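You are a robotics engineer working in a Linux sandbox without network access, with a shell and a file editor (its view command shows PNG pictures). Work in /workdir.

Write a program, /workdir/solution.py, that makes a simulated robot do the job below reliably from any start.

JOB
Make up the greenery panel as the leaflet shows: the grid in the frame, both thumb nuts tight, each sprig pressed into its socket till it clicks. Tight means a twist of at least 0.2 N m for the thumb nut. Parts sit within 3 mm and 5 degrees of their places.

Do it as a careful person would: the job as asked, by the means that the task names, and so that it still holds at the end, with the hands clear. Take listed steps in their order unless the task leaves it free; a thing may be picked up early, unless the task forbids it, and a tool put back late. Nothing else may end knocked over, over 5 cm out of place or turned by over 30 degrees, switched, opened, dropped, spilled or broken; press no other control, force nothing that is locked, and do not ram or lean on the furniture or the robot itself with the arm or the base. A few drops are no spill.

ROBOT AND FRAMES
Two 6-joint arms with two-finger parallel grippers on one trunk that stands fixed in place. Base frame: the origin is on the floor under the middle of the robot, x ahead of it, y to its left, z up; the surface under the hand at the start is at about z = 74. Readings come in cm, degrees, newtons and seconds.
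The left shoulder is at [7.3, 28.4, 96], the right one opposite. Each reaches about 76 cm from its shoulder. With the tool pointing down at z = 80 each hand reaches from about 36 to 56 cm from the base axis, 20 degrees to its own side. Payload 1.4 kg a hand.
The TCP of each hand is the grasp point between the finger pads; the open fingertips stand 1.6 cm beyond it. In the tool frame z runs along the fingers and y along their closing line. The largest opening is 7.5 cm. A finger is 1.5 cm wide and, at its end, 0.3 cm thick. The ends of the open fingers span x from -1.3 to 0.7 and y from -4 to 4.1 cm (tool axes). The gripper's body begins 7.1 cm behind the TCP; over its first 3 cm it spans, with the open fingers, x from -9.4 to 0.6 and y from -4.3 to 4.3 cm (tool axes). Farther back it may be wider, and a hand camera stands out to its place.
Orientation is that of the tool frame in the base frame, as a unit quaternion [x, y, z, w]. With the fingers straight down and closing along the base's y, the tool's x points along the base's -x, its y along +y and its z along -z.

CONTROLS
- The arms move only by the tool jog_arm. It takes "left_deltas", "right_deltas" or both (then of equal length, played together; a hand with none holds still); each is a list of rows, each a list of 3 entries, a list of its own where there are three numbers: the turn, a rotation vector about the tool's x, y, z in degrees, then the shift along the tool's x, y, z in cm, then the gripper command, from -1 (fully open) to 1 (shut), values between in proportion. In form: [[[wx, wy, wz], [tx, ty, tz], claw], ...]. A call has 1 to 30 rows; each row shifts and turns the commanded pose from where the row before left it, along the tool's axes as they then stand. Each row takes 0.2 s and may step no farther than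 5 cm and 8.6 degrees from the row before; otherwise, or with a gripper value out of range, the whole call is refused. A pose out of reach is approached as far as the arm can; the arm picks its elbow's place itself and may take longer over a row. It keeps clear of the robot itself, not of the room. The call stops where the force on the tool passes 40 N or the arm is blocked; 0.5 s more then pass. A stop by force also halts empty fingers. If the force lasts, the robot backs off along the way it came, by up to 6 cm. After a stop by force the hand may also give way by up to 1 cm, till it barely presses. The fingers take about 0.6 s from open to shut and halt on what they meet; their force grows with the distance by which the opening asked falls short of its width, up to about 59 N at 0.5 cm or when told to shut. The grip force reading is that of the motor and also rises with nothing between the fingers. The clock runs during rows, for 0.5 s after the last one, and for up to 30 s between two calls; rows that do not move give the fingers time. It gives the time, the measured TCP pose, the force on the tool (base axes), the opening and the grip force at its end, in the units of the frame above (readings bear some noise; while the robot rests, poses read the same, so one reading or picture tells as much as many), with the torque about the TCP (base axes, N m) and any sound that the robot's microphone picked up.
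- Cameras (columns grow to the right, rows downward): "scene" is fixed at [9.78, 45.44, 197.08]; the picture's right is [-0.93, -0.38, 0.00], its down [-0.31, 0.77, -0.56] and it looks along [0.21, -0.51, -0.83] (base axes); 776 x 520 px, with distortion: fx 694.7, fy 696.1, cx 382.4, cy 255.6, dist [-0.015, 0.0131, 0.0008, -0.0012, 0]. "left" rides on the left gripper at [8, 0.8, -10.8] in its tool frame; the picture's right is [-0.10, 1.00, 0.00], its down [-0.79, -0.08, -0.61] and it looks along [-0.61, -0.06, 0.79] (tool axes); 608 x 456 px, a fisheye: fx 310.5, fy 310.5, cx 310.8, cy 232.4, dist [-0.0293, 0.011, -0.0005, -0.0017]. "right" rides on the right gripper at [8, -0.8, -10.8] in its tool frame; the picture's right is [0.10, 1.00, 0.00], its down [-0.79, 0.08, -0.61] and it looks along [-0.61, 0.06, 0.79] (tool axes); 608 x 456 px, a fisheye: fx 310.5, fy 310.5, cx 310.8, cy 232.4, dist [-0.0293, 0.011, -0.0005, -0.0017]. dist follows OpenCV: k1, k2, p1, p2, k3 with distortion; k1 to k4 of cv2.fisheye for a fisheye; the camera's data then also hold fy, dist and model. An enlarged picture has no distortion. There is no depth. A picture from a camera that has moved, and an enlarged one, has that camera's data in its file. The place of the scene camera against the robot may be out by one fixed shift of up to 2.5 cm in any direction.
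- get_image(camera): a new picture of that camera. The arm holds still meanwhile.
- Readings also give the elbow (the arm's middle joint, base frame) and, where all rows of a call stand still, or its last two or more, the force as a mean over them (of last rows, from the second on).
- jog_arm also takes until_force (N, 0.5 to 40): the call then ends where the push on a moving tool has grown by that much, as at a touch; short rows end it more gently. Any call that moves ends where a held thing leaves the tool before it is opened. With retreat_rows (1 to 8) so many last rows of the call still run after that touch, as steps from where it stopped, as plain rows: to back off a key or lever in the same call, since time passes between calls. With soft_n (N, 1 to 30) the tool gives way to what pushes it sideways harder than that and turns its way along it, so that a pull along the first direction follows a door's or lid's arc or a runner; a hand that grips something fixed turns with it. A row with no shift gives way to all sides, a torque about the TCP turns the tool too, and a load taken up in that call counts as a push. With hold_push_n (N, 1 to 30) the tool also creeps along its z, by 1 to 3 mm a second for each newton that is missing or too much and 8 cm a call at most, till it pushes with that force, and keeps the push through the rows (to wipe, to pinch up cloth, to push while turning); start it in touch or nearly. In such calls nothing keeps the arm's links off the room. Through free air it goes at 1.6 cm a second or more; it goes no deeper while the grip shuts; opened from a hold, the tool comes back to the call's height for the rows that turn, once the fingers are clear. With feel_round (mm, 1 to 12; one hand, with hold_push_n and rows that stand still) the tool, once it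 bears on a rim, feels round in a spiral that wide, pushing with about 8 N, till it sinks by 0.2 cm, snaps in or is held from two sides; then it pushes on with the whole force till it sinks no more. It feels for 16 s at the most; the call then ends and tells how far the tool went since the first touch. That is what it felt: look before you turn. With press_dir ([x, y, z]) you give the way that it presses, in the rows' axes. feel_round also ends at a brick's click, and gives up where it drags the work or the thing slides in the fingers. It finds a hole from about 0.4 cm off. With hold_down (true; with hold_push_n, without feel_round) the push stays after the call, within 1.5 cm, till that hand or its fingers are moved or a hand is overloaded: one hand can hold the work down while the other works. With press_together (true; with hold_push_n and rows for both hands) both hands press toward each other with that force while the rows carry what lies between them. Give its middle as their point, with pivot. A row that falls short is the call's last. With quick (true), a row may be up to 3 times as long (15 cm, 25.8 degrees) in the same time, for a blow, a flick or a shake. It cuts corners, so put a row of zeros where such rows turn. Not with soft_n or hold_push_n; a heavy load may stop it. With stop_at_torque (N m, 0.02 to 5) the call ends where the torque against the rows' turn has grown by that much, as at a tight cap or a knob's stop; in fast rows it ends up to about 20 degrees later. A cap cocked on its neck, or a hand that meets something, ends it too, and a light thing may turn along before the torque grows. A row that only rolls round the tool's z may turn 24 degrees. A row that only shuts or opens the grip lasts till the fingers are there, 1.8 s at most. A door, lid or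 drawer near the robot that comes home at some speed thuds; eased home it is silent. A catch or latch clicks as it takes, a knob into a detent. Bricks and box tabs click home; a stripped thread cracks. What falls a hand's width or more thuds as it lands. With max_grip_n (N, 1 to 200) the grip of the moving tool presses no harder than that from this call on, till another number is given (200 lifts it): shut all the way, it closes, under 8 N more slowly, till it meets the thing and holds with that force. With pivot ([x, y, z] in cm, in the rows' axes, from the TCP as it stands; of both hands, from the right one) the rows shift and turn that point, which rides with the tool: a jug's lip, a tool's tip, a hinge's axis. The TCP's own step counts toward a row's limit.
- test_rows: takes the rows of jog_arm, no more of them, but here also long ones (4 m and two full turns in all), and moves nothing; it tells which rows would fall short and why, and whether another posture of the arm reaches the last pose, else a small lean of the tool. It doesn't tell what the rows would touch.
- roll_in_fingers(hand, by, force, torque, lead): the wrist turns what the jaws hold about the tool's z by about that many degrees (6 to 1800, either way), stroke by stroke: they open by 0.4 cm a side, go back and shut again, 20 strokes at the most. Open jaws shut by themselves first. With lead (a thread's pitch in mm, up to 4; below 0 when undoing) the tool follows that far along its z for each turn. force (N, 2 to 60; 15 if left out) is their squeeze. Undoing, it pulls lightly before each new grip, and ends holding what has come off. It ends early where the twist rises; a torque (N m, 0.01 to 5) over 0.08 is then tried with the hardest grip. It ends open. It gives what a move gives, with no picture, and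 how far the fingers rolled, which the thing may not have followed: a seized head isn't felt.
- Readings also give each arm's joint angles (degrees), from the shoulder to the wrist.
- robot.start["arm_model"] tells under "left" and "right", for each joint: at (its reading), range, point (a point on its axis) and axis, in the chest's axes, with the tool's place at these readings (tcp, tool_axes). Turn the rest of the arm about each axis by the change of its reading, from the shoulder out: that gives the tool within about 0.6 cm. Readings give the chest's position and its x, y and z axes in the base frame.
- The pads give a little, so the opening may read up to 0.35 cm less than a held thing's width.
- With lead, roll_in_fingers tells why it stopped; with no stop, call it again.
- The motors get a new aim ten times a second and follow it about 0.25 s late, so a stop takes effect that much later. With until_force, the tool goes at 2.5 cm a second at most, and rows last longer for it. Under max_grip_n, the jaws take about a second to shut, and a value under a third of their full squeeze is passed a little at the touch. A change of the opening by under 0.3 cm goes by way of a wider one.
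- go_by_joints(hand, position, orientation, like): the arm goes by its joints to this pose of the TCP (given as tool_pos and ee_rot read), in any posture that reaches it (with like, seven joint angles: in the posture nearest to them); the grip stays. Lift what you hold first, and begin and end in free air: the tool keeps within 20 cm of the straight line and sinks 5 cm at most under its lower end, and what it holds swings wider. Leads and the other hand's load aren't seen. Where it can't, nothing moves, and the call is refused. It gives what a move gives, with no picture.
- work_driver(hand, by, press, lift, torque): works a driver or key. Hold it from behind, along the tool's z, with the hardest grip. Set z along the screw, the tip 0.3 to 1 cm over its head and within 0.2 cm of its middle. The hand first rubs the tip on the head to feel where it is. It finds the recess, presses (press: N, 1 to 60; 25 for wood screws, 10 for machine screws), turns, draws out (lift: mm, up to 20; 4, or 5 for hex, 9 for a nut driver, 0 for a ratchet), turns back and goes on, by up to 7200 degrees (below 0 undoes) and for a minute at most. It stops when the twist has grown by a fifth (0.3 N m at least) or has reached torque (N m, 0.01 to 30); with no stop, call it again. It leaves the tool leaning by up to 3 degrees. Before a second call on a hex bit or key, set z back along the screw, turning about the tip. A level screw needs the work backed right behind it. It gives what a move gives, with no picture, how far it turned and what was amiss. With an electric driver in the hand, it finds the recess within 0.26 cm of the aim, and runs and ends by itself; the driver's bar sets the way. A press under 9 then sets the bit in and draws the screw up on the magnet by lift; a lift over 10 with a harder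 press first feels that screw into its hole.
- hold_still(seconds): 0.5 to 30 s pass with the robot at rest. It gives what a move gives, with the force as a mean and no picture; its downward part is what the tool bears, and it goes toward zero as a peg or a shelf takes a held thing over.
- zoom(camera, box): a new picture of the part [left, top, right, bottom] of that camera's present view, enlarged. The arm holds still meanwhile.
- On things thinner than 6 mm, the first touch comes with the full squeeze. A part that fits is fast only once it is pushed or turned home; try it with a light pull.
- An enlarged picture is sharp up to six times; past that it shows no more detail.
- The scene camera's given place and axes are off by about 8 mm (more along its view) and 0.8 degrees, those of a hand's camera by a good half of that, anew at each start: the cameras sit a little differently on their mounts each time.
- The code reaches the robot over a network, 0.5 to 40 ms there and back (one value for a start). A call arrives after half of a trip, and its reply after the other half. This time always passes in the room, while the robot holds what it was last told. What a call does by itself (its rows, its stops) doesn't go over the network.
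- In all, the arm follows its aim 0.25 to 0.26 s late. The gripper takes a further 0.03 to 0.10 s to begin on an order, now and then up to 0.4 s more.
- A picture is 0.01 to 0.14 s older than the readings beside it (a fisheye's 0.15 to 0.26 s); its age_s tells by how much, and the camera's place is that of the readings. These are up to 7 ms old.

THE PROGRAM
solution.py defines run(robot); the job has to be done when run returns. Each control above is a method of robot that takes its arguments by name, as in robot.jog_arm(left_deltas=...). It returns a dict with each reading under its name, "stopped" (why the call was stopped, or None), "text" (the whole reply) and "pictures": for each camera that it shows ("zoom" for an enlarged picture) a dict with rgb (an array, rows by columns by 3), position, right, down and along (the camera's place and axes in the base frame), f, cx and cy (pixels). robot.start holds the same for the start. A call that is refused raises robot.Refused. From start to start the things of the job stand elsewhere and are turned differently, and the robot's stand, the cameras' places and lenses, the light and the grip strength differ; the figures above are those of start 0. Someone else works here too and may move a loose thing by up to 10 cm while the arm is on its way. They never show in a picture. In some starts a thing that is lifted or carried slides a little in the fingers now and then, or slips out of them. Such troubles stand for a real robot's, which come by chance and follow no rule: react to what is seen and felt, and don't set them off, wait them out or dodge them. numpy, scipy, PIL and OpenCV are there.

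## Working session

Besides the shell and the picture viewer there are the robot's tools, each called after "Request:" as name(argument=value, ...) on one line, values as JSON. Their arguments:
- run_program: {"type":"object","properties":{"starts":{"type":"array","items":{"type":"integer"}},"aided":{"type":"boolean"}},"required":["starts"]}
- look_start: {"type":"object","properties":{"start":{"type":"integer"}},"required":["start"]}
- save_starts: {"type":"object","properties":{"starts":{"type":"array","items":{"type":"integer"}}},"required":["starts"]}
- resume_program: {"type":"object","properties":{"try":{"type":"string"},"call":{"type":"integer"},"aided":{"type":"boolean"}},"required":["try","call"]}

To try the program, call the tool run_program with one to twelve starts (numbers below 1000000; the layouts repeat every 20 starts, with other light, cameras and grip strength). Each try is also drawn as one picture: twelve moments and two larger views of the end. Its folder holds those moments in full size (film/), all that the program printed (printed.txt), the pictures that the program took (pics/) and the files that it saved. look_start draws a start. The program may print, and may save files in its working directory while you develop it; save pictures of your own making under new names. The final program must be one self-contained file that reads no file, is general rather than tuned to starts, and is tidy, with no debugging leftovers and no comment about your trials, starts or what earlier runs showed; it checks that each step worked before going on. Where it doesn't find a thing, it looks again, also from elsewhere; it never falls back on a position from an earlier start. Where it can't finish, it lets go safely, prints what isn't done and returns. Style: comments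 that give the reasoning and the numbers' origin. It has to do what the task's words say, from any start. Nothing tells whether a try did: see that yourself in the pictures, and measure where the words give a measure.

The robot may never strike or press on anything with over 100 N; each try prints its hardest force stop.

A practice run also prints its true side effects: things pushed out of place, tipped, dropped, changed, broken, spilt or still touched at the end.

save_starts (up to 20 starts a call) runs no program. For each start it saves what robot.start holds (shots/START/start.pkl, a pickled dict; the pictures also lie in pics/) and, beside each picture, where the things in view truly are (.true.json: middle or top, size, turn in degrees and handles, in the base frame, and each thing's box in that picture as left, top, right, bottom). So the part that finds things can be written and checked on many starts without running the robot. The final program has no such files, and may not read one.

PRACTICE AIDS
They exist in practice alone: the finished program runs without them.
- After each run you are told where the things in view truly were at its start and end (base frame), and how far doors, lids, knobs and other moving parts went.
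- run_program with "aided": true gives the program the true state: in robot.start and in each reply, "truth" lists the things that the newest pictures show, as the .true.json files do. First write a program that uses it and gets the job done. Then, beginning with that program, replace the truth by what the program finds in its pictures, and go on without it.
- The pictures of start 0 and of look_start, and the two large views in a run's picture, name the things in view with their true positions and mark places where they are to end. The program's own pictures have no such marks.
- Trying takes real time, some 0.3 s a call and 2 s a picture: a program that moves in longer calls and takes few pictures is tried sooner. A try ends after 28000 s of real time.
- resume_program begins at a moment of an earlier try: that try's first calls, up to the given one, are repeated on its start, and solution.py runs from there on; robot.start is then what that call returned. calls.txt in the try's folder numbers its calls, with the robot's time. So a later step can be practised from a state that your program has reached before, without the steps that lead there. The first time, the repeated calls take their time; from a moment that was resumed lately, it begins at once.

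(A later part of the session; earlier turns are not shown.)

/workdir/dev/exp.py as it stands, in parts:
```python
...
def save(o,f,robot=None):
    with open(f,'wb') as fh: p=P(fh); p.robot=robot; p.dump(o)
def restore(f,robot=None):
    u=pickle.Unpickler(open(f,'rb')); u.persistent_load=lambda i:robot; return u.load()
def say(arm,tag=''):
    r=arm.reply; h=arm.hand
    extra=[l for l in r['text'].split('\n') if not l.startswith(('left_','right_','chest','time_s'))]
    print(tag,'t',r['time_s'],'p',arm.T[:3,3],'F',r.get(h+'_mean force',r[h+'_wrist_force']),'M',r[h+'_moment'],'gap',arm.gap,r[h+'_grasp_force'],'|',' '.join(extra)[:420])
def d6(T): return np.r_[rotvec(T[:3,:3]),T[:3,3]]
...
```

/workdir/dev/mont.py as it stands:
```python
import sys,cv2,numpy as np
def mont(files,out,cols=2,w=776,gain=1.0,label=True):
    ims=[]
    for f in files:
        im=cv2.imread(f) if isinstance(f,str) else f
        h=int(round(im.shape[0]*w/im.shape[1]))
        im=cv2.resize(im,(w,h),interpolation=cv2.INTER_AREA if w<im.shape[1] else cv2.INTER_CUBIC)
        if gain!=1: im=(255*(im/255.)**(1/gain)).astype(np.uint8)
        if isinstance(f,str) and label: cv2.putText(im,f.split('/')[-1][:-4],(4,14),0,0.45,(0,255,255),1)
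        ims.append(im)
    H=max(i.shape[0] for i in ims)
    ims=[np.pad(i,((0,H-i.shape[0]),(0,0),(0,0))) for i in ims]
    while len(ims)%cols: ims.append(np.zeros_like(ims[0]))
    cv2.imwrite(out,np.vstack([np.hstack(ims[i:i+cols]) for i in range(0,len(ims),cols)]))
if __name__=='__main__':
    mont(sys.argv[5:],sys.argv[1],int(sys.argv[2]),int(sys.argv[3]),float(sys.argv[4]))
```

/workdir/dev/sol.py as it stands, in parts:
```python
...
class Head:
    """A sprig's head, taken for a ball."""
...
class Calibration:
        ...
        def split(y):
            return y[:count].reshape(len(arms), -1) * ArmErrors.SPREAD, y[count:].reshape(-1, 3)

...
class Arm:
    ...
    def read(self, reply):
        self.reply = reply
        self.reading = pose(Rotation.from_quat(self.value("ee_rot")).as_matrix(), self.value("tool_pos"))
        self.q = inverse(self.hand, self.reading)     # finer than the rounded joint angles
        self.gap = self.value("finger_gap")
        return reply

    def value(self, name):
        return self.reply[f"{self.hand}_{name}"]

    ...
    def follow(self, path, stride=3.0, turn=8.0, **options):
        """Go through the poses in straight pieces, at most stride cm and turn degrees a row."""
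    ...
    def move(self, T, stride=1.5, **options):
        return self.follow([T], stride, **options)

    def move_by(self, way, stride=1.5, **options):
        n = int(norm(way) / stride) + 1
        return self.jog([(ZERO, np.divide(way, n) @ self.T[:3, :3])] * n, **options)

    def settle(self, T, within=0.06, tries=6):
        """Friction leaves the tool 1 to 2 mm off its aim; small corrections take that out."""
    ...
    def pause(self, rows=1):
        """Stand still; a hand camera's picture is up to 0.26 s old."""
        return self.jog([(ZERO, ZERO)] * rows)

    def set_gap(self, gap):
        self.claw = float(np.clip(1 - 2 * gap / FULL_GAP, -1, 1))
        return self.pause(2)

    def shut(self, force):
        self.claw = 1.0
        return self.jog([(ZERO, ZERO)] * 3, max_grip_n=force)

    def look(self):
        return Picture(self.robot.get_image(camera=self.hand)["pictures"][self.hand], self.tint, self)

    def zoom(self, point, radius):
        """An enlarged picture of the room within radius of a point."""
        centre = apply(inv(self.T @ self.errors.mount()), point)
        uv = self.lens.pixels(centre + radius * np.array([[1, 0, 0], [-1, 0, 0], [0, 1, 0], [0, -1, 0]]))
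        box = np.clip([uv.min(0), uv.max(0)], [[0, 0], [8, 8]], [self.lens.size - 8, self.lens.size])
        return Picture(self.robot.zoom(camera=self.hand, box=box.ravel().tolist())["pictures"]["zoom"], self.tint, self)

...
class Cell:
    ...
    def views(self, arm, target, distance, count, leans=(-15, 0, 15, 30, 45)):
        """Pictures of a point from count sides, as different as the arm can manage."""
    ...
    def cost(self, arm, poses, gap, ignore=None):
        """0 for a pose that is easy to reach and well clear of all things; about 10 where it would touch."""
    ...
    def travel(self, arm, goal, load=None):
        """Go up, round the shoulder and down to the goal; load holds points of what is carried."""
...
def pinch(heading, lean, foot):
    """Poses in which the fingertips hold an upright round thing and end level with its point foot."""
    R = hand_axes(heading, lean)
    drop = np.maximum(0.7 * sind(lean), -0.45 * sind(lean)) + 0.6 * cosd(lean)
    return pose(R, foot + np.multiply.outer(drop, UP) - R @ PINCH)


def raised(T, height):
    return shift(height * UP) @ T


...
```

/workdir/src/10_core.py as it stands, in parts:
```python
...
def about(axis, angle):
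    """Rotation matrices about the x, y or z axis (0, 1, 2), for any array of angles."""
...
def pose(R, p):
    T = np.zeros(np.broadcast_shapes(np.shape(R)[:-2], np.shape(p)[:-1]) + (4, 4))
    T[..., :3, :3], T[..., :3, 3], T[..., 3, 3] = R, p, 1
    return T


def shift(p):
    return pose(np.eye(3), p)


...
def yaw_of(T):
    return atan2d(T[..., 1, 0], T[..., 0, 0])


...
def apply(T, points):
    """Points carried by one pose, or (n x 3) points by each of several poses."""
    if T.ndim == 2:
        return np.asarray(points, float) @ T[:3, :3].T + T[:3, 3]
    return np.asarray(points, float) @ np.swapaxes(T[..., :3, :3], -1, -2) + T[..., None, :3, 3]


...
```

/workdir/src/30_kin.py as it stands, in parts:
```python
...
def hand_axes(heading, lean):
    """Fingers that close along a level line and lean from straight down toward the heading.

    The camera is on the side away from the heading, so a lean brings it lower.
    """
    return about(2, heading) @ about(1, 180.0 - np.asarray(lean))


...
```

Request:
resume_program(try="007_start1", call=103)

```text
start 1: the program ran to its end; ended at 432 s after 48 calls; force stops 0; side effects: none; picture: runs/011_start1/film.png
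truly, at the start (base frame, cm): lattice grid middle [36.9, 7.1, 74.9], turned -143.0 degrees; thumb nut middle [21.0, -45.9, 75.0], turned 174.0 degrees; thumb nut middle [57.3, -31.0, 75.0], turned -90.0 degrees; boxwood sprig middle [34.5, -58.0, 76.7], turned -152.0 degrees; purple flower sprig middle [36.0, -43.3, 76.8], turned -135.0 degrees; yellow grass sprig middle [26.7, -44.7, 77.1], turned -90.0 degrees; boxwood sprig middle [58.2, -58.5, 76.7], turned 65.0 degrees; yellow grass sprig middle [42.9, -51.3, 77.1], turned -90.0 degrees; white flower sprig middle [25.8, -20.1, 76.7], turned 79.0 degrees; yellow grass sprig middle [64.7, -45.8, 76.7], turned -45.0 degrees; boxwood sprig middle [26.7, -51.3, 77.1], turned -90.0 degrees; yellow grass sprig middle [27.1, -28.3, 76.7], turned -141.0 degrees; purple flower sprig middle [49.4, -59.2, 76.7], turned 111.0 degrees; boxwood sprig middle [55.8, -42.7, 76.7], turned 60.0 degrees; sprig holder middle [40.2, -48.0, 74.8], turned -90.0 degrees; wall frame middle [44.2, -23.0, 75.3], turned -90.0 degrees
truly, at the end (base frame, cm): lattice grid middle [44.1, -23.0, 75.8], turned -89.0 degrees; thumb nut middle [44.3, -34.3, 77.0], turned -171.0 degrees; thumb nut middle [57.3, -31.0, 75.0], turned -90.0 degrees; boxwood sprig middle [34.5, -58.0, 76.7], turned -152.0 degrees; purple flower sprig middle [36.0, -43.3, 76.8], turned -135.0 degrees; yellow grass sprig middle [26.7, -44.7, 77.1], turned -90.0 degrees; boxwood sprig middle [58.2, -58.5, 76.7], turned 65.0 degrees; yellow grass sprig middle [42.9, -51.3, 77.1], turned -90.0 degrees; white flower sprig middle [25.8, -20.1, 76.7], turned 79.0 degrees; yellow grass sprig middle [64.7, -45.8, 76.7], turned -45.0 degrees; boxwood sprig middle [26.7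, -51.3, 77.1], turned -90.0 degrees; yellow grass sprig middle [27.1, -28.3, 76.7], turned -141.0 degrees; purple flower sprig middle [49.4, -59.2, 76.7], turned 111.0 degrees; boxwood sprig middle [55.8, -42.7, 76.7], turned 60.0 degrees; wall frame middle [44.2, -23.1, 75.3], turned -89.0 degrees; sprig holder middle [40.2, -48.0, 74.8], turned -90.0 degrees
truly, parts that move: brown box right lid wing turns from 90 (shut) to 0 (open) degrees: 0 at the start, 0 to 0 on the way, 0 at the end
nut 0.9814372692187324 90 0.75 [ 22.07 -45.54  75.66]
0.0
hover 0 0.0 [0. 0. 0.]
nut 0.8357084359022052 72 0.6 [ 23.06 -40.27  75.47]
0.0
hover 48 0.8 [-0.    0.03  0.04]
down t 159.6 p [ 23.11 -40.16  76.35] F [-0.2, -0.7, 0.0] M [0.01, 0.0, -0.02] gap 3.8 0.1 | right joints allow a turn about the tool's z of: [60.0, -140.0]
shut t 161.5 p [ 23.1  -40.21  76.35] F [-0.03, 0.19, 0.07] M [0.0, 0.01, -0.01] gap 2.36 21.2 | right joints allow a turn about the tool's z of: [70.0, -140.0]
grid 290 [ 0.05  0.05 -0.05 -0.05 -0.05 -0.04]
held 32 [-0.18 -0.5   0.    0.07  0.02  0.03] [-0.04 -0.02  0.85] [ 0.01 -0.   -1.  ]
True
hover t 167.5 p [ 44.97 -33.4   79.15] F [0.3, -0.4, 0.8] M [-0.03, 0.04, -0.05] gap 2.36 21.2 | right joints allow a turn about the tool's z of: [120.0, -120.0]
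[ 45.03 -33.43  78.92]
push t 170.1 p [ 44.98 -33.44  78.57] F [-1.43, 0.51, 3.23] M [-0.06, -0.03, 0.0] gap 2.36 20.7 | right joints allow a turn about the tool's z of: [120.0, -120.0]
roll t 215.6 p [ 44.99 -33.6   78.35] F [-0.6, 1.1, 0.2] M [0.03, -0.04, 0.05] gap 2.38 12.6 | fingers rolled: 306.0 strokes: 6 stopped: the arm has no room for the strokes
roll t 291.0 p [ 44.7  -33.49  77.42] F [-0.06, 0.24, -1.39] M [0.0, 0.0, -0.03] gap 7.5 0.1 | fingers rolled: 530.0 strokes: 4
roll t 377.4 p [ 44.72 -33.5   77.65] F [0.75, -0.06, -0.02] M [-0.01, 0.01, 0.01] gap 7.5 0.1 | fingers rolled: 240.0 strokes: 6
roll t 431.6 p [ 44.4  -30.79  77.35] F [-0.34, 0.11, 0.58] M [0.0, -0.02, -0.03] gap 0.0 0.1 | fingers rolled: 34.0 strokes: 1 stopped: the grip shut on nothing
```

```bash
cd /workdir; ls runs/011_start1/pics/*.png; tail -22 runs/011_start1/calls.txt | cut -c1-220; python3 dev/mont.py view/a.png 4 400 1.5 runs/011_start1/pics/*zoom.png
```

```text
runs/011_start1/pics/126_right.png
runs/011_start1/pics/130_right.png
runs/011_start1/pics/135_right.png
runs/011_start1/pics/139_right.png
runs/011_start1/pics/143_right.png
runs/011_start1/pics/148_right.png
runs/011_start1/pics/161_right.png
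runs/011_start1/pics/162_zoom.png
runs/011_start1/pics/166_zoom.png
runs/011_start1/pics/168_zoom.png
runs/011_start1/pics/171_zoom.png
runs/011_start1/pics/174_zoom.png
runs/011_start1/pics/177_zoom.png
runs/011_start1/pics/180_zoom.png
130 158.1 s jog_arm
131 158.8 s jog_arm
132 159.6 s jog_arm
133 161.5 s jog_arm
134 164.6 s jog_arm
135 165.3 s jog_arm
136 165.3 s get_image
137 165.3 s zoom
138 166.1 s jog_arm
139 166.8 s jog_arm
140 167.5 s jog_arm
141 167.5 s zoom
142 170.1 s jog_arm
143 170.1 s zoom
144 215.6 s roll_in_fingers
145 215.6 s zoom
146 291.0 s roll_in_fingers
147 291.0 s zoom
148 377.4 s roll_in_fingers
149 377.4 s zoom
150 431.6 s roll_in_fingers
151 431.6 s zoom
```

View /workdir/view/a.png

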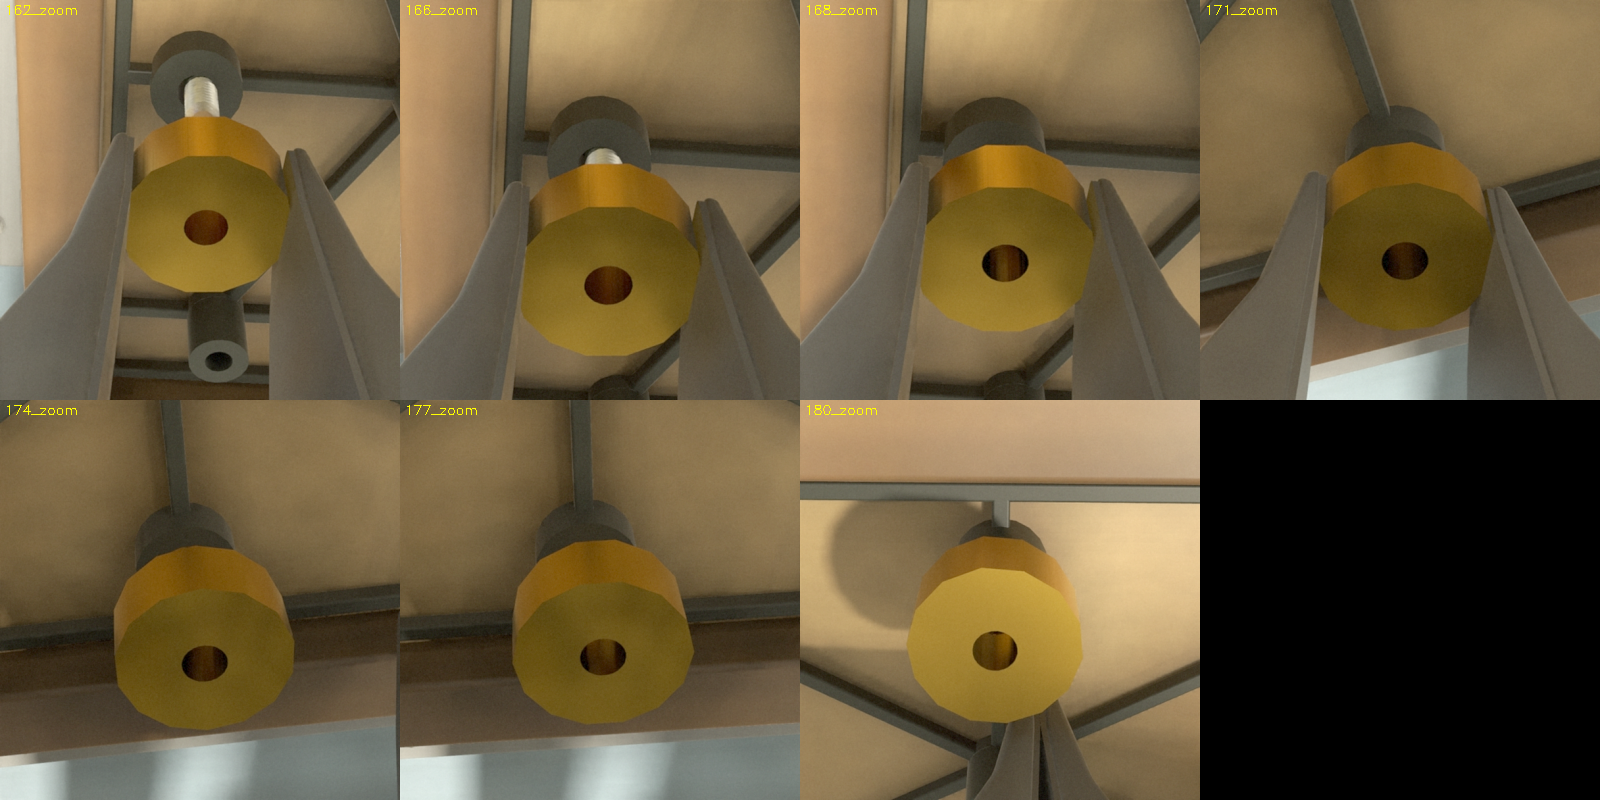

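```bash
cd /workdir; cat > solution.py <<'E'
import sys; sys.path.insert(0,'/workdir/dev')
from exp import *
def run(robot):
    J,H,T,stud=restore('/workdir/runs/011_start1/hover.pkl',robot); arm=J.arms[1]; arm.read(robot.start)
    arm.jog([(ZERO,ZERO)]*10,hold_push_n=4); say(arm,'push')
    c=(arm.T@H)[:3,3].copy(); print(c,stud); c[:2]=stud[:2]
    def path(a,b,lean,z0,z1):
        n=int(abs(b-a)/7)+2
        return pinch(np.linspace(a,b,n),np.full(n,lean),np.c_[np.full(n,c[0]),np.full(n,c[1]),np.linspace(z0,z1,n)])[1:]
    z=c[2]-.75
    arm.follow(path(0,-100,0.,z,z-.03),3,8.5,stop_at_torque=.3); say(arm,'first'); z+=.2
    here=-100
    for k in range(16):
        arm.set_gap(3.4); arm.follow(path(here,90,12.,z,z),3,8.5); print(d6(inv(pinch(90.,12.,np.r_[c[:2],z]))@arm.T),end=' ')
        if k%4==0:
            f=Fit([arm.zoom(np.r_[c[:2],z+.5],3)],Nut,lambda x:shift(np.r_[c[:2],z+.5]+x),[.2,.2,.2],(.4,.25,.15)); print('nut',f.support,f.x)
        arm.shut(25); print(d6(inv(pinch(90.,12.,np.r_[c[:2],z]))@arm.T),arm.value('moment'))
        arm.follow(path(90,-100,12.,z,z-.053),3,8.5,stop_at_torque=.3); here=yaw_of(arm.T@pose(about(1,180),ZERO)); z-=(90-here)/3600
        print(k,round(here),arm.reply['time_s'],arm.value('wrist_force'),arm.value('moment'),arm.gap,arm.reply['stopped'],d6(inv(pinch(here,12.,np.r_[c[:2],z]))@arm.T))
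        if arm.reply['stopped']: break
    say(arm,'end'); save((J,c,z,here),'tight.pkl',robot)
E
```

```text
(no output)
```

Request:
resume_program(try="011_start1", call=141)

```text
start 1: the program ran to its end; ended at 353 s after 53 calls; force stops 0; side effects: green nut1 is still touched; picture: runs/012_start1/film.png
truly, at the start (base frame, cm): lattice grid middle [36.9, 7.1, 74.9], turned -143.0 degrees; thumb nut middle [21.0, -45.9, 75.0], turned 174.0 degrees; thumb nut middle [57.3, -31.0, 75.0], turned -90.0 degrees; boxwood sprig middle [34.5, -58.0, 76.7], turned -152.0 degrees; purple flower sprig middle [36.0, -43.3, 76.8], turned -135.0 degrees; yellow grass sprig middle [26.7, -44.7, 77.1], turned -90.0 degrees; boxwood sprig middle [58.2, -58.5, 76.7], turned 65.0 degrees; yellow grass sprig middle [42.9, -51.3, 77.1], turned -90.0 degrees; white flower sprig middle [25.8, -20.1, 76.7], turned 79.0 degrees; yellow grass sprig middle [64.7, -45.8, 76.7], turned -45.0 degrees; boxwood sprig middle [26.7, -51.3, 77.1], turned -90.0 degrees; yellow grass sprig middle [27.1, -28.3, 76.7], turned -141.0 degrees; purple flower sprig middle [49.4, -59.2, 76.7], turned 111.0 degrees; boxwood sprig middle [55.8, -42.7, 76.7], turned 60.0 degrees; sprig holder middle [40.2, -48.0, 74.8], turned -90.0 degrees; wall frame middle [44.2, -23.0, 75.3], turned -90.0 degrees
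truly, at the end (base frame, cm): lattice grid middle [44.1, -23.2, 75.8], turned -90.0 degrees; thumb nut middle [44.2, -34.3, 76.7], turned -169.0 degrees; thumb nut middle [57.3, -31.0, 75.0], turned -90.0 degrees; boxwood sprig middle [34.5, -58.0, 76.7], turned -152.0 degrees; purple flower sprig middle [36.0, -43.3, 76.8], turned -135.0 degrees; yellow grass sprig middle [26.7, -44.7, 77.1], turned -90.0 degrees; boxwood sprig middle [58.2, -58.5, 76.7], turned 65.0 degrees; yellow grass sprig middle [42.9, -51.3, 77.1], turned -90.0 degrees; white flower sprig middle [25.8, -20.1, 76.7], turned 79.0 degrees; yellow grass sprig middle [64.7, -45.8, 76.7], turned -45.0 degrees; boxwood sprig middle [26.7, -51.3, 77.1], turned -90.0 degrees; yellow grass sprig middle [27.1, -28.3, 76.7], turned -141.0 degrees; purple flower sprig middle [49.4, -59.2, 76.7], turned 111.0 degrees; boxwood sprig middle [55.8, -42.7, 76.7], turned 60.0 degrees; wall frame middle [44.2, -23.1, 75.3], turned -90.0 degrees; sprig holder middle [40.2, -48.0, 74.8], turned -90.0 degrees
truly, parts that move: brown box right lid wing turns from 90 (shut) to 0 (open) degrees: 0 at the start, 0 to 0 on the way, 0 at the end
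0.01] [0.03, 0.0, -0.04]
1 -100 204.0 [-3.0, -0.4, -0.1] [-0.02, -0.15, 0.03] 2.26 None [ 0.34  0.06 -0.    0.11  0.03 -0.02]
[ 0.1   0.15  0.46  0.03  0.13 -0.15] [ 0.26  0.15  0.44  0.07  0.05 -0.09] [-0.01, -0.02, -0.01]
2 -99 219.0 [3.1, -1.2, 1.8] [-0.03, 0.2, 0.04] 2.26 None [-0.27  0.09  0.    0.08 -0.02 -0.08]
[ 0.1   0.15  0.46  0.03 -0.09 -0.11] [-0.23  0.14  0.42  0.04  0.01 -0.06] [0.0, -0.04, -0.02]
3 -100 234.1 [-1.3, 0.3, -0.2] [-0.08, 0.08, 0.05] 2.26 None [-0.38  0.18  0.   -0.01 -0.04 -0.02]
[ 0.12 -0.02  0.7   0.07  0.02 -0.05] nut 0.9 [-0.04 -0.09  0.13]
[-0.06  0.14  0.48  0.03  0.02  0.02] [-0.03, 0.02, 0.02]
4 -99 249.2 [0.7, -0.8, -0.5] [-0.02, -0.07, 0.06] 2.26 None [-0.04  0.15  0.    0.04 -0.07 -0.02]
[ 0.13 -0.18  0.7   0.1   0.09 -0.11] [ 0.11 -0.18  0.54  0.05  0.08 -0.04] [-0.03, 0.08, 0.0]
5 -99 264.2 [-3.8, 0.4, -1.2] [-0.06, -0.2, 0.07] 2.26 None [ 0.46  0.13 -0.    0.14 -0.05 -0.06]
[ 0.28  0.14  0.69  0.04  0.07 -0.09] [ 0.17  0.22  0.38 -0.    0.09 -0.03] [0.04, 0.0, -0.03]
6 -99 279.3 [-0.9, 0.3, -0.4] [0.02, -0.15, 0.1] 2.26 None [ 0.07  0.22 -0.    0.03 -0.05 -0.06]
[ 0.18  0.22  0.54  0.03  0.07 -0.03] [ 0.18  0.22  0.54  0.01  0.09 -0.02] [-0.02, 0.14, -0.07]
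7 -99 294.5 [1.2, -1.1, 1.3] [0.02, 0.1, 0.06] 2.26 None [ 0.05  0.22 -0.    0.08 -0.01 -0.01]
[0.11 0.3  0.63 0.04 0.08 0.01] nut 0.9333333333333333 [-0.07 -0.02  0.15]
[ 0.17  0.23  0.46 -0.01  0.04  0.03] [0.01, 0.0, -0.03]
8 -100 309.6 [1.3, -0.5, 2.5] [-0.04, 0.03, 0.08] 2.26 None [-0.05  0.16  0.    0.09 -0.05 -0.02]
[ 0.1  -0.01  0.46  0.03 -0.02 -0.07] [-0.07  0.14  0.4  -0.01  0.09 -0.01] [-0.02, -0.04, 0.02]
9 -99 324.4 [0.6, 0.0, 0.7] [0.1, 0.09, 0.01] 2.26 None [ 0.06  0.39 -0.    0.1  -0.03 -0.03]
[ 0.12  0.14  0.71  0.05  0.11 -0.1 ] [ 0.09  0.31  0.47  0.01  0.09 -0.11] [0.0, 0.08, -0.05]
10 -99 339.5 [0.2, 0.5, 2.0] [-0.06, 0.12, 0.05] 2.26 None [ 0.13  0.31 -0.    0.12 -0.05 -0.07]
[ 0.11  0.14  0.55  0.13 -0.03 -0.1 ] [-0.21  0.14  0.66  0.08  0.01 -0.09] [0.01, -0.07, 0.01]
11 -11 353.3 [0.7, 0.3, 0.2] [-0.04, 0.06, -0.06] 2.26 stopped in row 16 (right hand): the torque grew by the amount asked; the commanded pose is now the measured one [ 0.11  0.1  -0.    0.18  0.   -0.07]
end t 353.3 p [ 44.69 -33.37  78.31] F [0.7, 0.3, 0.2] M [-0.04, 0.06, -0.06] gap 2.26 22.5 | right joints allow a turn about the tool's z of: [110.0, -130.0] stopped in row 16 (right hand): the torque grew by the amount asked; the commanded pose is now the measured one
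```

```bash
cd /workdir; tail -2 runs/012_start1/calls.txt; cat > solution.py <<'E'
import sys; sys.path.insert(0,'/workdir/dev')
from exp import *
def run(robot):
    J,c,z,here=restore('/workdir/runs/012_start1/tight.pkl',robot); arm=J.arms[1]; arm.read(robot.start)
    def hd(): return yaw_of(arm.T@pose(about(1,180),ZERO))
    def turn(a):
        arm.follow([shift(c)@pose(about(2,a),ZERO)@shift(-c)@arm.T]); 
        snd=[l for l in arm.reply['text'].split('\n') if 'sound' in l or 'stopped' in l]
        print(round(hd(),1),arm.value('wrist_force'),arm.value('moment'),arm.gap,snd)
    arm.zoom(np.r_[c[:2],z+.5],3)
    for k in range(12): turn(-2)
    arm.zoom(np.r_[c[:2],z+.5],3)
    arm.shut(200); say(arm)
    for k in range(14): turn(-2.5)
    arm.zoom(np.r_[c[:2],z+.5],3); say(arm)
E
```

```text
193 348.6 s jog_arm
194 353.3 s jog_arm
```

Request:
resume_program(try="012_start1", call=194)

```text
start 1: the program ran to its end; ended at 374 s after 30 calls; force stops 0; side effects: green nut1 is still touched; picture: runs/013_start1/film.png
truly, at the start (base frame, cm): lattice grid middle [36.9, 7.1, 74.9], turned -143.0 degrees; thumb nut middle [21.0, -45.9, 75.0], turned 174.0 degrees; thumb nut middle [57.3, -31.0, 75.0], turned -90.0 degrees; boxwood sprig middle [34.5, -58.0, 76.7], turned -152.0 degrees; purple flower sprig middle [36.0, -43.3, 76.8], turned -135.0 degrees; yellow grass sprig middle [26.7, -44.7, 77.1], turned -90.0 degrees; boxwood sprig middle [58.2, -58.5, 76.7], turned 65.0 degrees; yellow grass sprig middle [42.9, -51.3, 77.1], turned -90.0 degrees; white flower sprig middle [25.8, -20.1, 76.7], turned 79.0 degrees; yellow grass sprig middle [64.7, -45.8, 76.7], turned -45.0 degrees; boxwood sprig middle [26.7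, -51.3, 77.1], turned -90.0 degrees; yellow grass sprig middle [27.1, -28.3, 76.7], turned -141.0 degrees; purple flower sprig middle [49.4, -59.2, 76.7], turned 111.0 degrees; boxwood sprig middle [55.8, -42.7, 76.7], turned 60.0 degrees; sprig holder middle [40.2, -48.0, 74.8], turned -90.0 degrees; wall frame middle [44.2, -23.0, 75.3], turned -90.0 degrees
truly, at the end (base frame, cm): lattice grid middle [44.2, -23.1, 75.8], turned -91.0 degrees; thumb nut middle [44.0, -34.2, 76.7], turned 177.0 degrees; thumb nut middle [57.3, -31.0, 75.0], turned -90.0 degrees; boxwood sprig middle [34.5, -58.0, 76.7], turned -152.0 degrees; purple flower sprig middle [36.0, -43.3, 76.8], turned -135.0 degrees; yellow grass sprig middle [26.7, -44.7, 77.1], turned -90.0 degrees; boxwood sprig middle [58.2, -58.5, 76.7], turned 65.0 degrees; yellow grass sprig middle [42.9, -51.3, 77.1], turned -90.0 degrees; white flower sprig middle [25.8, -20.1, 76.7], turned 79.0 degrees; yellow grass sprig middle [64.7, -45.8, 76.7], turned -45.0 degrees; boxwood sprig middle [26.7, -51.3, 77.1], turned -90.0 degrees; yellow grass sprig middle [27.1, -28.3, 76.7], turned -141.0 degrees; purple flower sprig middle [49.4, -59.2, 76.7], turned 111.0 degrees; boxwood sprig middle [55.8, -42.7, 76.7], turned 60.0 degrees; wall frame middle [44.2, -23.0, 75.3], turned -91.0 degrees; sprig holder middle [40.2, -48.0, 74.8], turned -90.0 degrees
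-11.0 [-1.1, 1.3, 0.5] [-0.11, 0.02, 0.14] 2.26 []
-12.4 [-2.0, -0.3, -0.3] [-0.06, 0.02, 0.28] 2.26 []
-14.3 [3.0, -0.4, 1.0] [-0.04, 0.07, 0.38] 2.28 []
-16.0 [-1.5, -0.2, 0.3] [-0.03, 0.07, 0.29] 2.3 []
-18.3 [0.8, -0.1, 5.1] [0.0, -0.08, 0.35] 2.32 []
-20.3 [2.2, 0.1, 4.4] [0.02, -0.09, 0.29] 2.32 []
-22.3 [-3.9, 0.0, -0.6] [-0.02, -0.03, 0.31] 2.34 []
-24.3 [1.3, -1.0, 2.1] [-0.05, -0.01, 0.36] 2.36 []
-26.4 [2.4, -0.4, 2.0] [-0.09, 0.07, 0.33] 2.38 []
-28.5 [-4.4, 0.6, 0.1] [0.04, -0.02, 0.26] 2.4 []
-30.7 [-1.7, 0.5, -0.2] [-0.05, 0.06, 0.19] 2.4 []
-32.9 [-1.0, 1.1, 1.6] [-0.09, 0.04, 0.17] 2.42 []
 t 363.6 p [ 44.49 -33.17  78.29] F [-2.73, 0.74, 0.15] M [0.02, -0.08, 0.13] gap 2.38 57.3 | right joints allow a turn about the tool's z of: [80.0, -150.0]
-34.5 [-2.7, -0.6, 0.4] [0.03, -0.06, 0.35] 2.38 []
-36.7 [1.8, 0.2, 1.9] [-0.13, 0.17, 0.44] 2.38 []
-38.8 [-0.8, 0.4, 1.4] [0.01, -0.01, 0.5] 2.38 []
-41.1 [-2.7, 0.5, 3.1] [-0.04, -0.04, 0.5] 2.38 []
-43.9 [-1.8, 0.1, 0.0] [0.01, 0.06, 0.51] 2.38 []
-46.2 [-1.5, 0.6, 0.7] [-0.03, 0.18, 0.49] 2.38 []
-48.7 [-3.4, -0.3, 0.4] [0.07, 0.06, 0.53] 2.36 []
-51.0 [-2.9, -0.1, 1.2] [0.18, -0.04, 0.49] 2.36 []
-55.6 [2.4, -0.2, 2.7] [-0.02, 0.0, 0.1] 2.28 []
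-58.3 [1.2, 0.9, 2.4] [0.1, -0.05, 0.11] 2.24 []
-60.6 [-3.7, 0.1, 0.8] [0.09, -0.09, 0.1] 2.24 []
-62.9 [-2.6, 0.8, 0.7] [0.04, 0.0, 0.16] 2.22 []
-65.1 [-3.7, 0.6, 1.7] [0.04, -0.04, 0.24] 2.22 []
-67.5 [0.9, -0.6, 4.9] [0.01, -0.02, 0.33] 2.22 []
 t 373.6 p [ 44.56 -32.44  78.33] F [0.9, -0.6, 4.9] M [0.01, -0.02, 0.33] gap 2.22 47.9 | right joints allow a turn about the tool's z of: [50.0, -190.0]
```

```bash
cd /workdir; cat > solution.py <<'E'
import sys; sys.path.insert(0,'/workdir/dev')
from exp import *
def run(robot):
    J,c,z,here=restore('/workdir/runs/012_start1/tight.pkl',robot); arm=J.arms[1]; arm.read(robot.start)
    arm.set_gap(3.5); arm.move_by(4*UP); arm.set_gap(7.5)
    s=[t for t in J.things if t.kind==WHITE][0]; D={}
    pics=list(J.views(arm,s.centre,19,2,(0,15,30))); D['views']=pics
    f=Fit(pics,Head(s.kind),lambda x:shift(s.centre+x),[1,1,.5],(1.2,.7,.5,.4)); print('head',f.count,f.support,f.T[:3,3]); s.centre=f.T[:3,3]
    HOLD=np.array([-.3,0,.3])
    R=hand_axes(HEADINGS,np.full(36,28.)); T=pose(R,s.centre-R@HOLD)
    top=apply(J.grid.T,[0,0,SOCKET_TOP]); T2=pose(R,top+3.6*UP-R@HOLD)
    c=J.cost(arm,T,5.8,s); print(c); T=T[c.argmin()]
    arm.set_gap(5.8); J.travel(arm,raised(T,4.5)); D['hover']=(arm.look(),arm.zoom(s.centre,4.5))
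    f=Fit([D['hover'][1]],Head(s.kind),lambda x:shift(s.centre+x),[.3,.3,.1],(.5,.4)); print('hover',f.count,f.support,f.x)
    arm.move(T,.7); arm.settle(T,.1); say(arm,'down'); D['down']=arm.zoom(s.centre,4.5)
    arm.shut(30); say(arm,'shut'); D['shut']=arm.zoom(s.centre,4.5); J.things.remove(s)
    arm.move_by(3*UP,1); arm.pause(); D['up']=arm.zoom(apply(arm.T,HOLD),4.5)
    c=J.cost(arm,T2,5.8)+abs(HEADINGS)/100; T2=T2[c.argmin()]
    J.travel(arm,raised(T2,.5)); arm.settle(raised(T2,.5),.1); D['sock']=(arm.look(),arm.zoom(apply(arm.T,HOLD),4.5),arm.zoom(top,2)); say(arm,'sock')
    save((J,D,T2,HOLD),'s.pkl',robot)
E
```

```text
(no output)
```

Request:
resume_program(try="012_start1", call=194)

```text
start 1: the program ran to its end; ended at 387 s after 30 calls; force stops 0; side effects: sprig white1 is still touched; picture: runs/014_start1/film.png
truly, at the start (base frame, cm): lattice grid middle [36.9, 7.1, 74.9], turned -143.0 degrees; thumb nut middle [21.0, -45.9, 75.0], turned 174.0 degrees; thumb nut middle [57.3, -31.0, 75.0], turned -90.0 degrees; boxwood sprig middle [34.5, -58.0, 76.7], turned -152.0 degrees; purple flower sprig middle [36.0, -43.3, 76.8], turned -135.0 degrees; yellow grass sprig middle [26.7, -44.7, 77.1], turned -90.0 degrees; boxwood sprig middle [58.2, -58.5, 76.7], turned 65.0 degrees; yellow grass sprig middle [42.9, -51.3, 77.1], turned -90.0 degrees; white flower sprig middle [25.8, -20.1, 76.7], turned 79.0 degrees; yellow grass sprig middle [64.7, -45.8, 76.7], turned -45.0 degrees; boxwood sprig middle [26.7, -51.3, 77.1], turned -90.0 degrees; yellow grass sprig middle [27.1, -28.3, 76.7], turned -141.0 degrees; purple flower sprig middle [49.4, -59.2, 76.7], turned 111.0 degrees; boxwood sprig middle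 [55.8, -42.7, 76.7], turned 60.0 degrees; sprig holder middle [40.2, -48.0, 74.8], turned -90.0 degrees; wall frame middle [44.2, -23.0, 75.3], turned -90.0 degrees
truly, at the end (base frame, cm): lattice grid middle [44.1, -23.2, 75.8], turned -90.0 degrees; thumb nut middle [44.2, -34.3, 76.7], turned -169.0 degrees; thumb nut middle [57.3, -31.0, 75.0], turned -90.0 degrees; boxwood sprig middle [34.5, -58.0, 76.7], turned -152.0 degrees; purple flower sprig middle [36.0, -43.3, 76.8], turned -135.0 degrees; yellow grass sprig middle [26.7, -44.7, 77.1], turned -90.0 degrees; boxwood sprig middle [58.2, -58.5, 76.7], turned 65.0 degrees; yellow grass sprig middle [42.9, -51.3, 77.1], turned -90.0 degrees; white flower sprig middle [44.2, -23.2, 79.8], turned 19.0 degrees; yellow grass sprig middle [64.7, -45.8, 76.7], turned -45.0 degrees; boxwood sprig middle [26.7, -51.3, 77.1], turned -90.0 degrees; yellow grass sprig middle [27.1, -28.3, 76.7], turned -141.0 degrees; purple flower sprig middle [49.4, -59.2, 76.7], turned 111.0 degrees; boxwood sprig middle [55.8, -42.7, 76.7], turned 60.0 degrees; wall frame middle [44.2, -23.1, 75.3], turned -90.0 degrees; brown box right lid wing middle [27.5, 39.9, 74.1], turned to 0.0 degrees (shut 90.0, open 0.0)
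truly, parts that move: brown box right lid wing turns from 90 (shut) to 0 (open) degrees: 0 at the start, 0 to 0 on the way, 0 at the end
head 105 0.875 [ 26.39 -19.49  77.67]
[   inf    inf    inf    inf    inf    inf    inf    inf    inf    inf    inf   1.59   0.11  41.79 115.65 115.65 115.65 115.65 115.65 115.66 115.7  115.71  70.02   7.13   0.     0.     0.
   0.     0.     0.     0.     1.98    inf    inf    inf    inf]
hover 47 0.7833333333333333 [-0.02  0.07 -0.01]
down t 376.3 p [ 26.2  -19.89  77.79] F [-0.3, 0.3, 0.5] M [0.03, 0.08, 0.01] gap 5.8 0.1 | right joints allow a turn about the tool's z of: [0.0, -40.0]
shut t 378.2 p [ 26.25 -19.89  77.8 ] F [-0.2, 0.13, 0.3] M [-0.03, -0.01, -0.02] gap 4.12 28.0 | right joints allow a turn about the tool's z of: [0.0, -50.0]
sock t 386.9 p [ 44.4  -22.23  80.84] F [-2.0, -1.2, 0.4] M [0.01, 0.02, -0.01] gap 4.12 27.6 | right joints allow a turn about the tool's z of: [100.0, -140.0]
```

```bash
cd /workdir; tail -1 runs/014_start1/calls.txt; python3 dev/mont.py view/a.png 3 520 1.5 runs/014_start1/pics/*zoom.png
```

```text
224 386.9 s zoom
```

View /workdir/view/a.png

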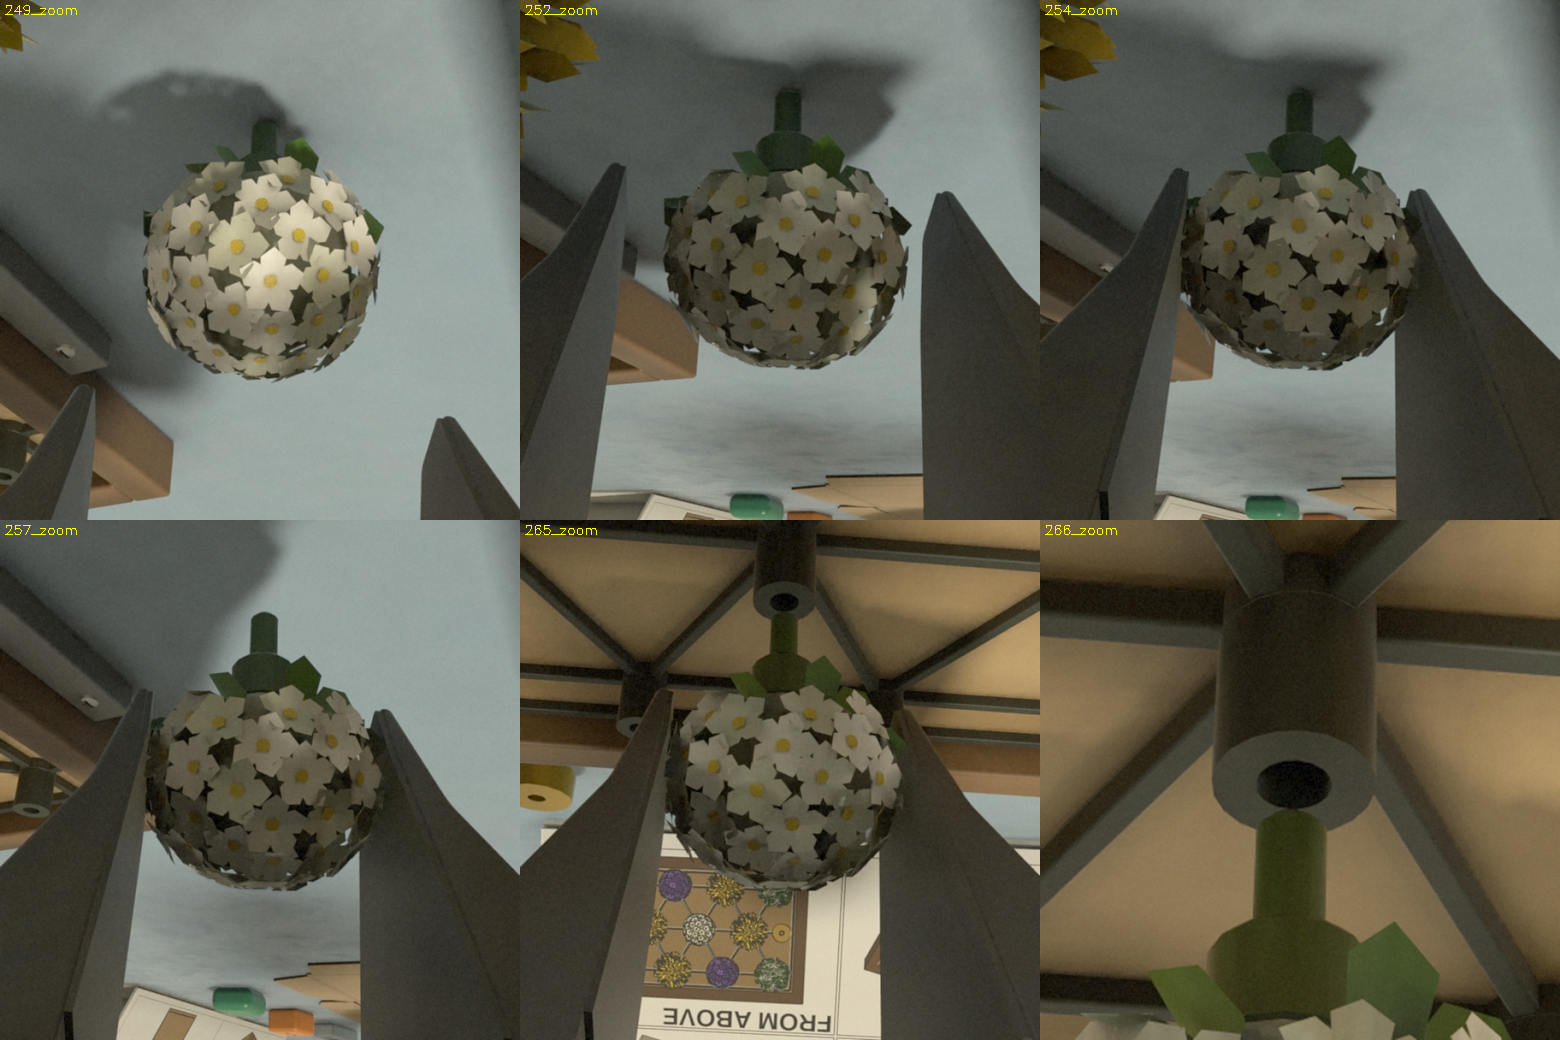

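```bash
cd /workdir; cat > solution.py <<'E'
import sys; sys.path.insert(0,'/workdir/dev')
from exp import *
def run(robot):
    J,D,T2,HOLD=restore('/workdir/runs/014_start1/s.pkl',robot); arm=J.arms[1]; arm.read(robot.start)
    top=apply(J.grid.T,[0,0,SOCKET_TOP])
    def st(tag):
        snd=[l for l in arm.reply['text'].split('\n') if not l.startswith(('left','right','chest','time_s'))]
        print(tag,arm.T[:3,3]-T2[:3,3],arm.value('wrist_force'),arm.gap,snd)
    for dy in (.3,.2,.12):
        T=shift([0,dy,0])@T2; arm.move(raised(T,.3)); arm.settle(raised(T,.3),.06); st('hover')
        arm.move_by(-.9*UP,.1,until_force=5); st('low'); arm.zoom(top,2)
        arm.move_by(.8*UP)
    T=T2; arm.move(raised(T,.3)); arm.settle(raised(T,.3),.06); st('hover')
    for k in range(14):
        arm.move_by(-.15*UP); st(k)
        if k in (3,8,13): arm.zoom(top,2)
        if arm.value('wrist_force')[2]>30: break
    arm.zoom(top,2)
    for k in range(8):
        arm.move_by(.15*UP); st(k)
    arm.zoom(top,2)
E
```

```text
(no output)
```

Request:
resume_program(try="014_start1", call=224)

```text
start 1: the program ran to its end; ended at 428 s after 60 calls; force stops 0; side effects: sprig white1 is still touched; picture: runs/015_start1/film.png
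truly, at the start (base frame, cm): lattice grid middle [36.9, 7.1, 74.9], turned -143.0 degrees; thumb nut middle [21.0, -45.9, 75.0], turned 174.0 degrees; thumb nut middle [57.3, -31.0, 75.0], turned -90.0 degrees; boxwood sprig middle [34.5, -58.0, 76.7], turned -152.0 degrees; purple flower sprig middle [36.0, -43.3, 76.8], turned -135.0 degrees; yellow grass sprig middle [26.7, -44.7, 77.1], turned -90.0 degrees; boxwood sprig middle [58.2, -58.5, 76.7], turned 65.0 degrees; yellow grass sprig middle [42.9, -51.3, 77.1], turned -90.0 degrees; white flower sprig middle [25.8, -20.1, 76.7], turned 79.0 degrees; yellow grass sprig middle [64.7, -45.8, 76.7], turned -45.0 degrees; boxwood sprig middle [26.7, -51.3, 77.1], turned -90.0 degrees; yellow grass sprig middle [27.1, -28.3, 76.7], turned -141.0 degrees; purple flower sprig middle [49.4, -59.2, 76.7], turned 111.0 degrees; boxwood sprig middle [55.8, -42.7, 76.7], turned 60.0 degrees; sprig holder middle [40.2, -48.0, 74.8], turned -90.0 degrees; wall frame middle [44.2, -23.0, 75.3], turned -90.0 degrees
truly, at the end (base frame, cm): lattice grid middle [44.1, -23.2, 75.8], turned -90.0 degrees; thumb nut middle [44.1, -34.3, 76.7], turned -169.0 degrees; thumb nut middle [57.3, -31.0, 75.0], turned -90.0 degrees; boxwood sprig middle [34.5, -58.0, 76.7], turned -152.0 degrees; purple flower sprig middle [36.0, -43.3, 76.8], turned -135.0 degrees; yellow grass sprig middle [26.7, -44.7, 77.1], turned -90.0 degrees; boxwood sprig middle [58.2, -58.5, 76.7], turned 65.0 degrees; yellow grass sprig middle [42.9, -51.3, 77.1], turned -90.0 degrees; white flower sprig middle [44.1, -23.2, 78.3], turned 19.0 degrees; yellow grass sprig middle [64.7, -45.8, 76.7], turned -45.0 degrees; boxwood sprig middle [26.7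, -51.3, 77.1], turned -90.0 degrees; yellow grass sprig middle [27.1, -28.3, 76.7], turned -141.0 degrees; purple flower sprig middle [49.4, -59.2, 76.7], turned 111.0 degrees; boxwood sprig middle [55.8, -42.7, 76.7], turned 60.0 degrees; wall frame middle [44.1, -23.1, 75.4], turned -90.0 degrees; brown box right lid wing middle [27.5, 39.9, 74.1], turned to 0.0 degrees (shut 90.0, open 0.0)
truly, parts that move: brown box right lid wing turns from 90 (shut) to 0 (open) degrees: 0 at the start, 0 to 0 on the way, 0 at the end
hover [-0.07  0.33  0.25] [0.4, -0.2, -0.4] 4.12 []
low [-0.14  0.33  0.06] [-0.6, 0.2, 2.2] 4.12 ["stopped in row 6 (right hand): the force on the tool changed by as much as was asked; the commanded pose now lies on the row's line, as far along as the tool got"]
hover [0.08 0.22 0.3 ] [0.9, 0.4, 0.1] 4.12 []
low [-0.02  0.13 -0.11] [-0.4, 0.5, -0.3] 4.12 ["stopped in row 8 (right hand): the force on the tool changed by as much as was asked; the commanded pose now lies on the row's line, as far along as the tool got"]
hover [0.02 0.15 0.3 ] [-0.3, 0.1, -0.4] 4.12 []
low [0.12 0.15 0.05] [-0.6, 0.0, 1.7] 4.12 ["stopped in row 7 (right hand): the force on the tool changed by as much as was asked; the commanded pose now lies on the row's line, as far along as the tool got"]
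hover [0.03 0.04 0.33] [0.0, 0.3, 1.0] 4.12 []
0 [-0.02  0.04  0.21] [-0.6, -0.6, 0.6] 4.12 []
1 [-0.06 -0.03  0.07] [1.0, 0.4, 0.2] 4.12 []
2 [-0.04  0.02 -0.03] [0.4, -0.3, 0.7] 4.12 []
3 [-0.01 -0.03 -0.18] [-0.5, -0.1, 0.6] 4.12 []
4 [-0.05 -0.06 -0.39] [0.3, -0.2, 1.2] 4.12 []
5 [-0.03 -0.04 -0.5 ] [-0.4, -0.4, 1.7] 4.12 []
6 [-0.03 -0.11 -0.63] [0.2, 0.4, 0.2] 4.12 []
7 [-0.07 -0.12 -0.78] [0.7, 0.5, 0.3] 4.12 []
8 [-0.06 -0.12 -0.95] [1.0, -0.2, 0.4] 4.12 []
9 [ 0.   -0.13 -1.07] [-0.5, -0.2, 3.1] 4.12 []
10 [-0.05 -0.1  -1.17] [-0.6, -0.4, 6.3] 4.12 ['heard: snap']
11 [-0.05 -0.08 -1.2 ] [-6.5, -0.2, 8.8] 4.12 []
12 [-0.06 -0.13 -1.22] [-3.9, 0.3, 12.8] 4.12 []
13 [-0.11 -0.05 -1.28] [-4.5, -1.0, 19.9] 4.12 []
0 [-0.09 -0.04 -1.25] [-7.2, -0.6, 16.1] 4.12 []
1 [-0.05 -0.03 -1.22] [-6.5, -0.4, 11.1] 4.12 []
2 [-0.04 -0.01 -1.17] [-5.4, -1.2, 6.0] 4.12 []
3 [-0.03  0.01 -1.13] [-2.3, -1.3, 1.2] 4.12 []
4 [-0.02 -0.04 -1.09] [-0.1, 0.0, -1.3] 4.12 []
5 [-0.05 -0.03 -1.04] [0.1, -0.5, -4.2] 4.12 []
6 [-0.09  0.01 -1.01] [0.4, -0.4, -4.8] 4.12 []
7 [-0.08 -0.02 -0.96] [1.8, 0.2, -6.9] 4.12 []
```

```bash
cd /workdir; python3 dev/mont.py view/a.png 4 360 1.5 runs/015_start1/pics/*zoom.png
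```

```text
(no output)
```

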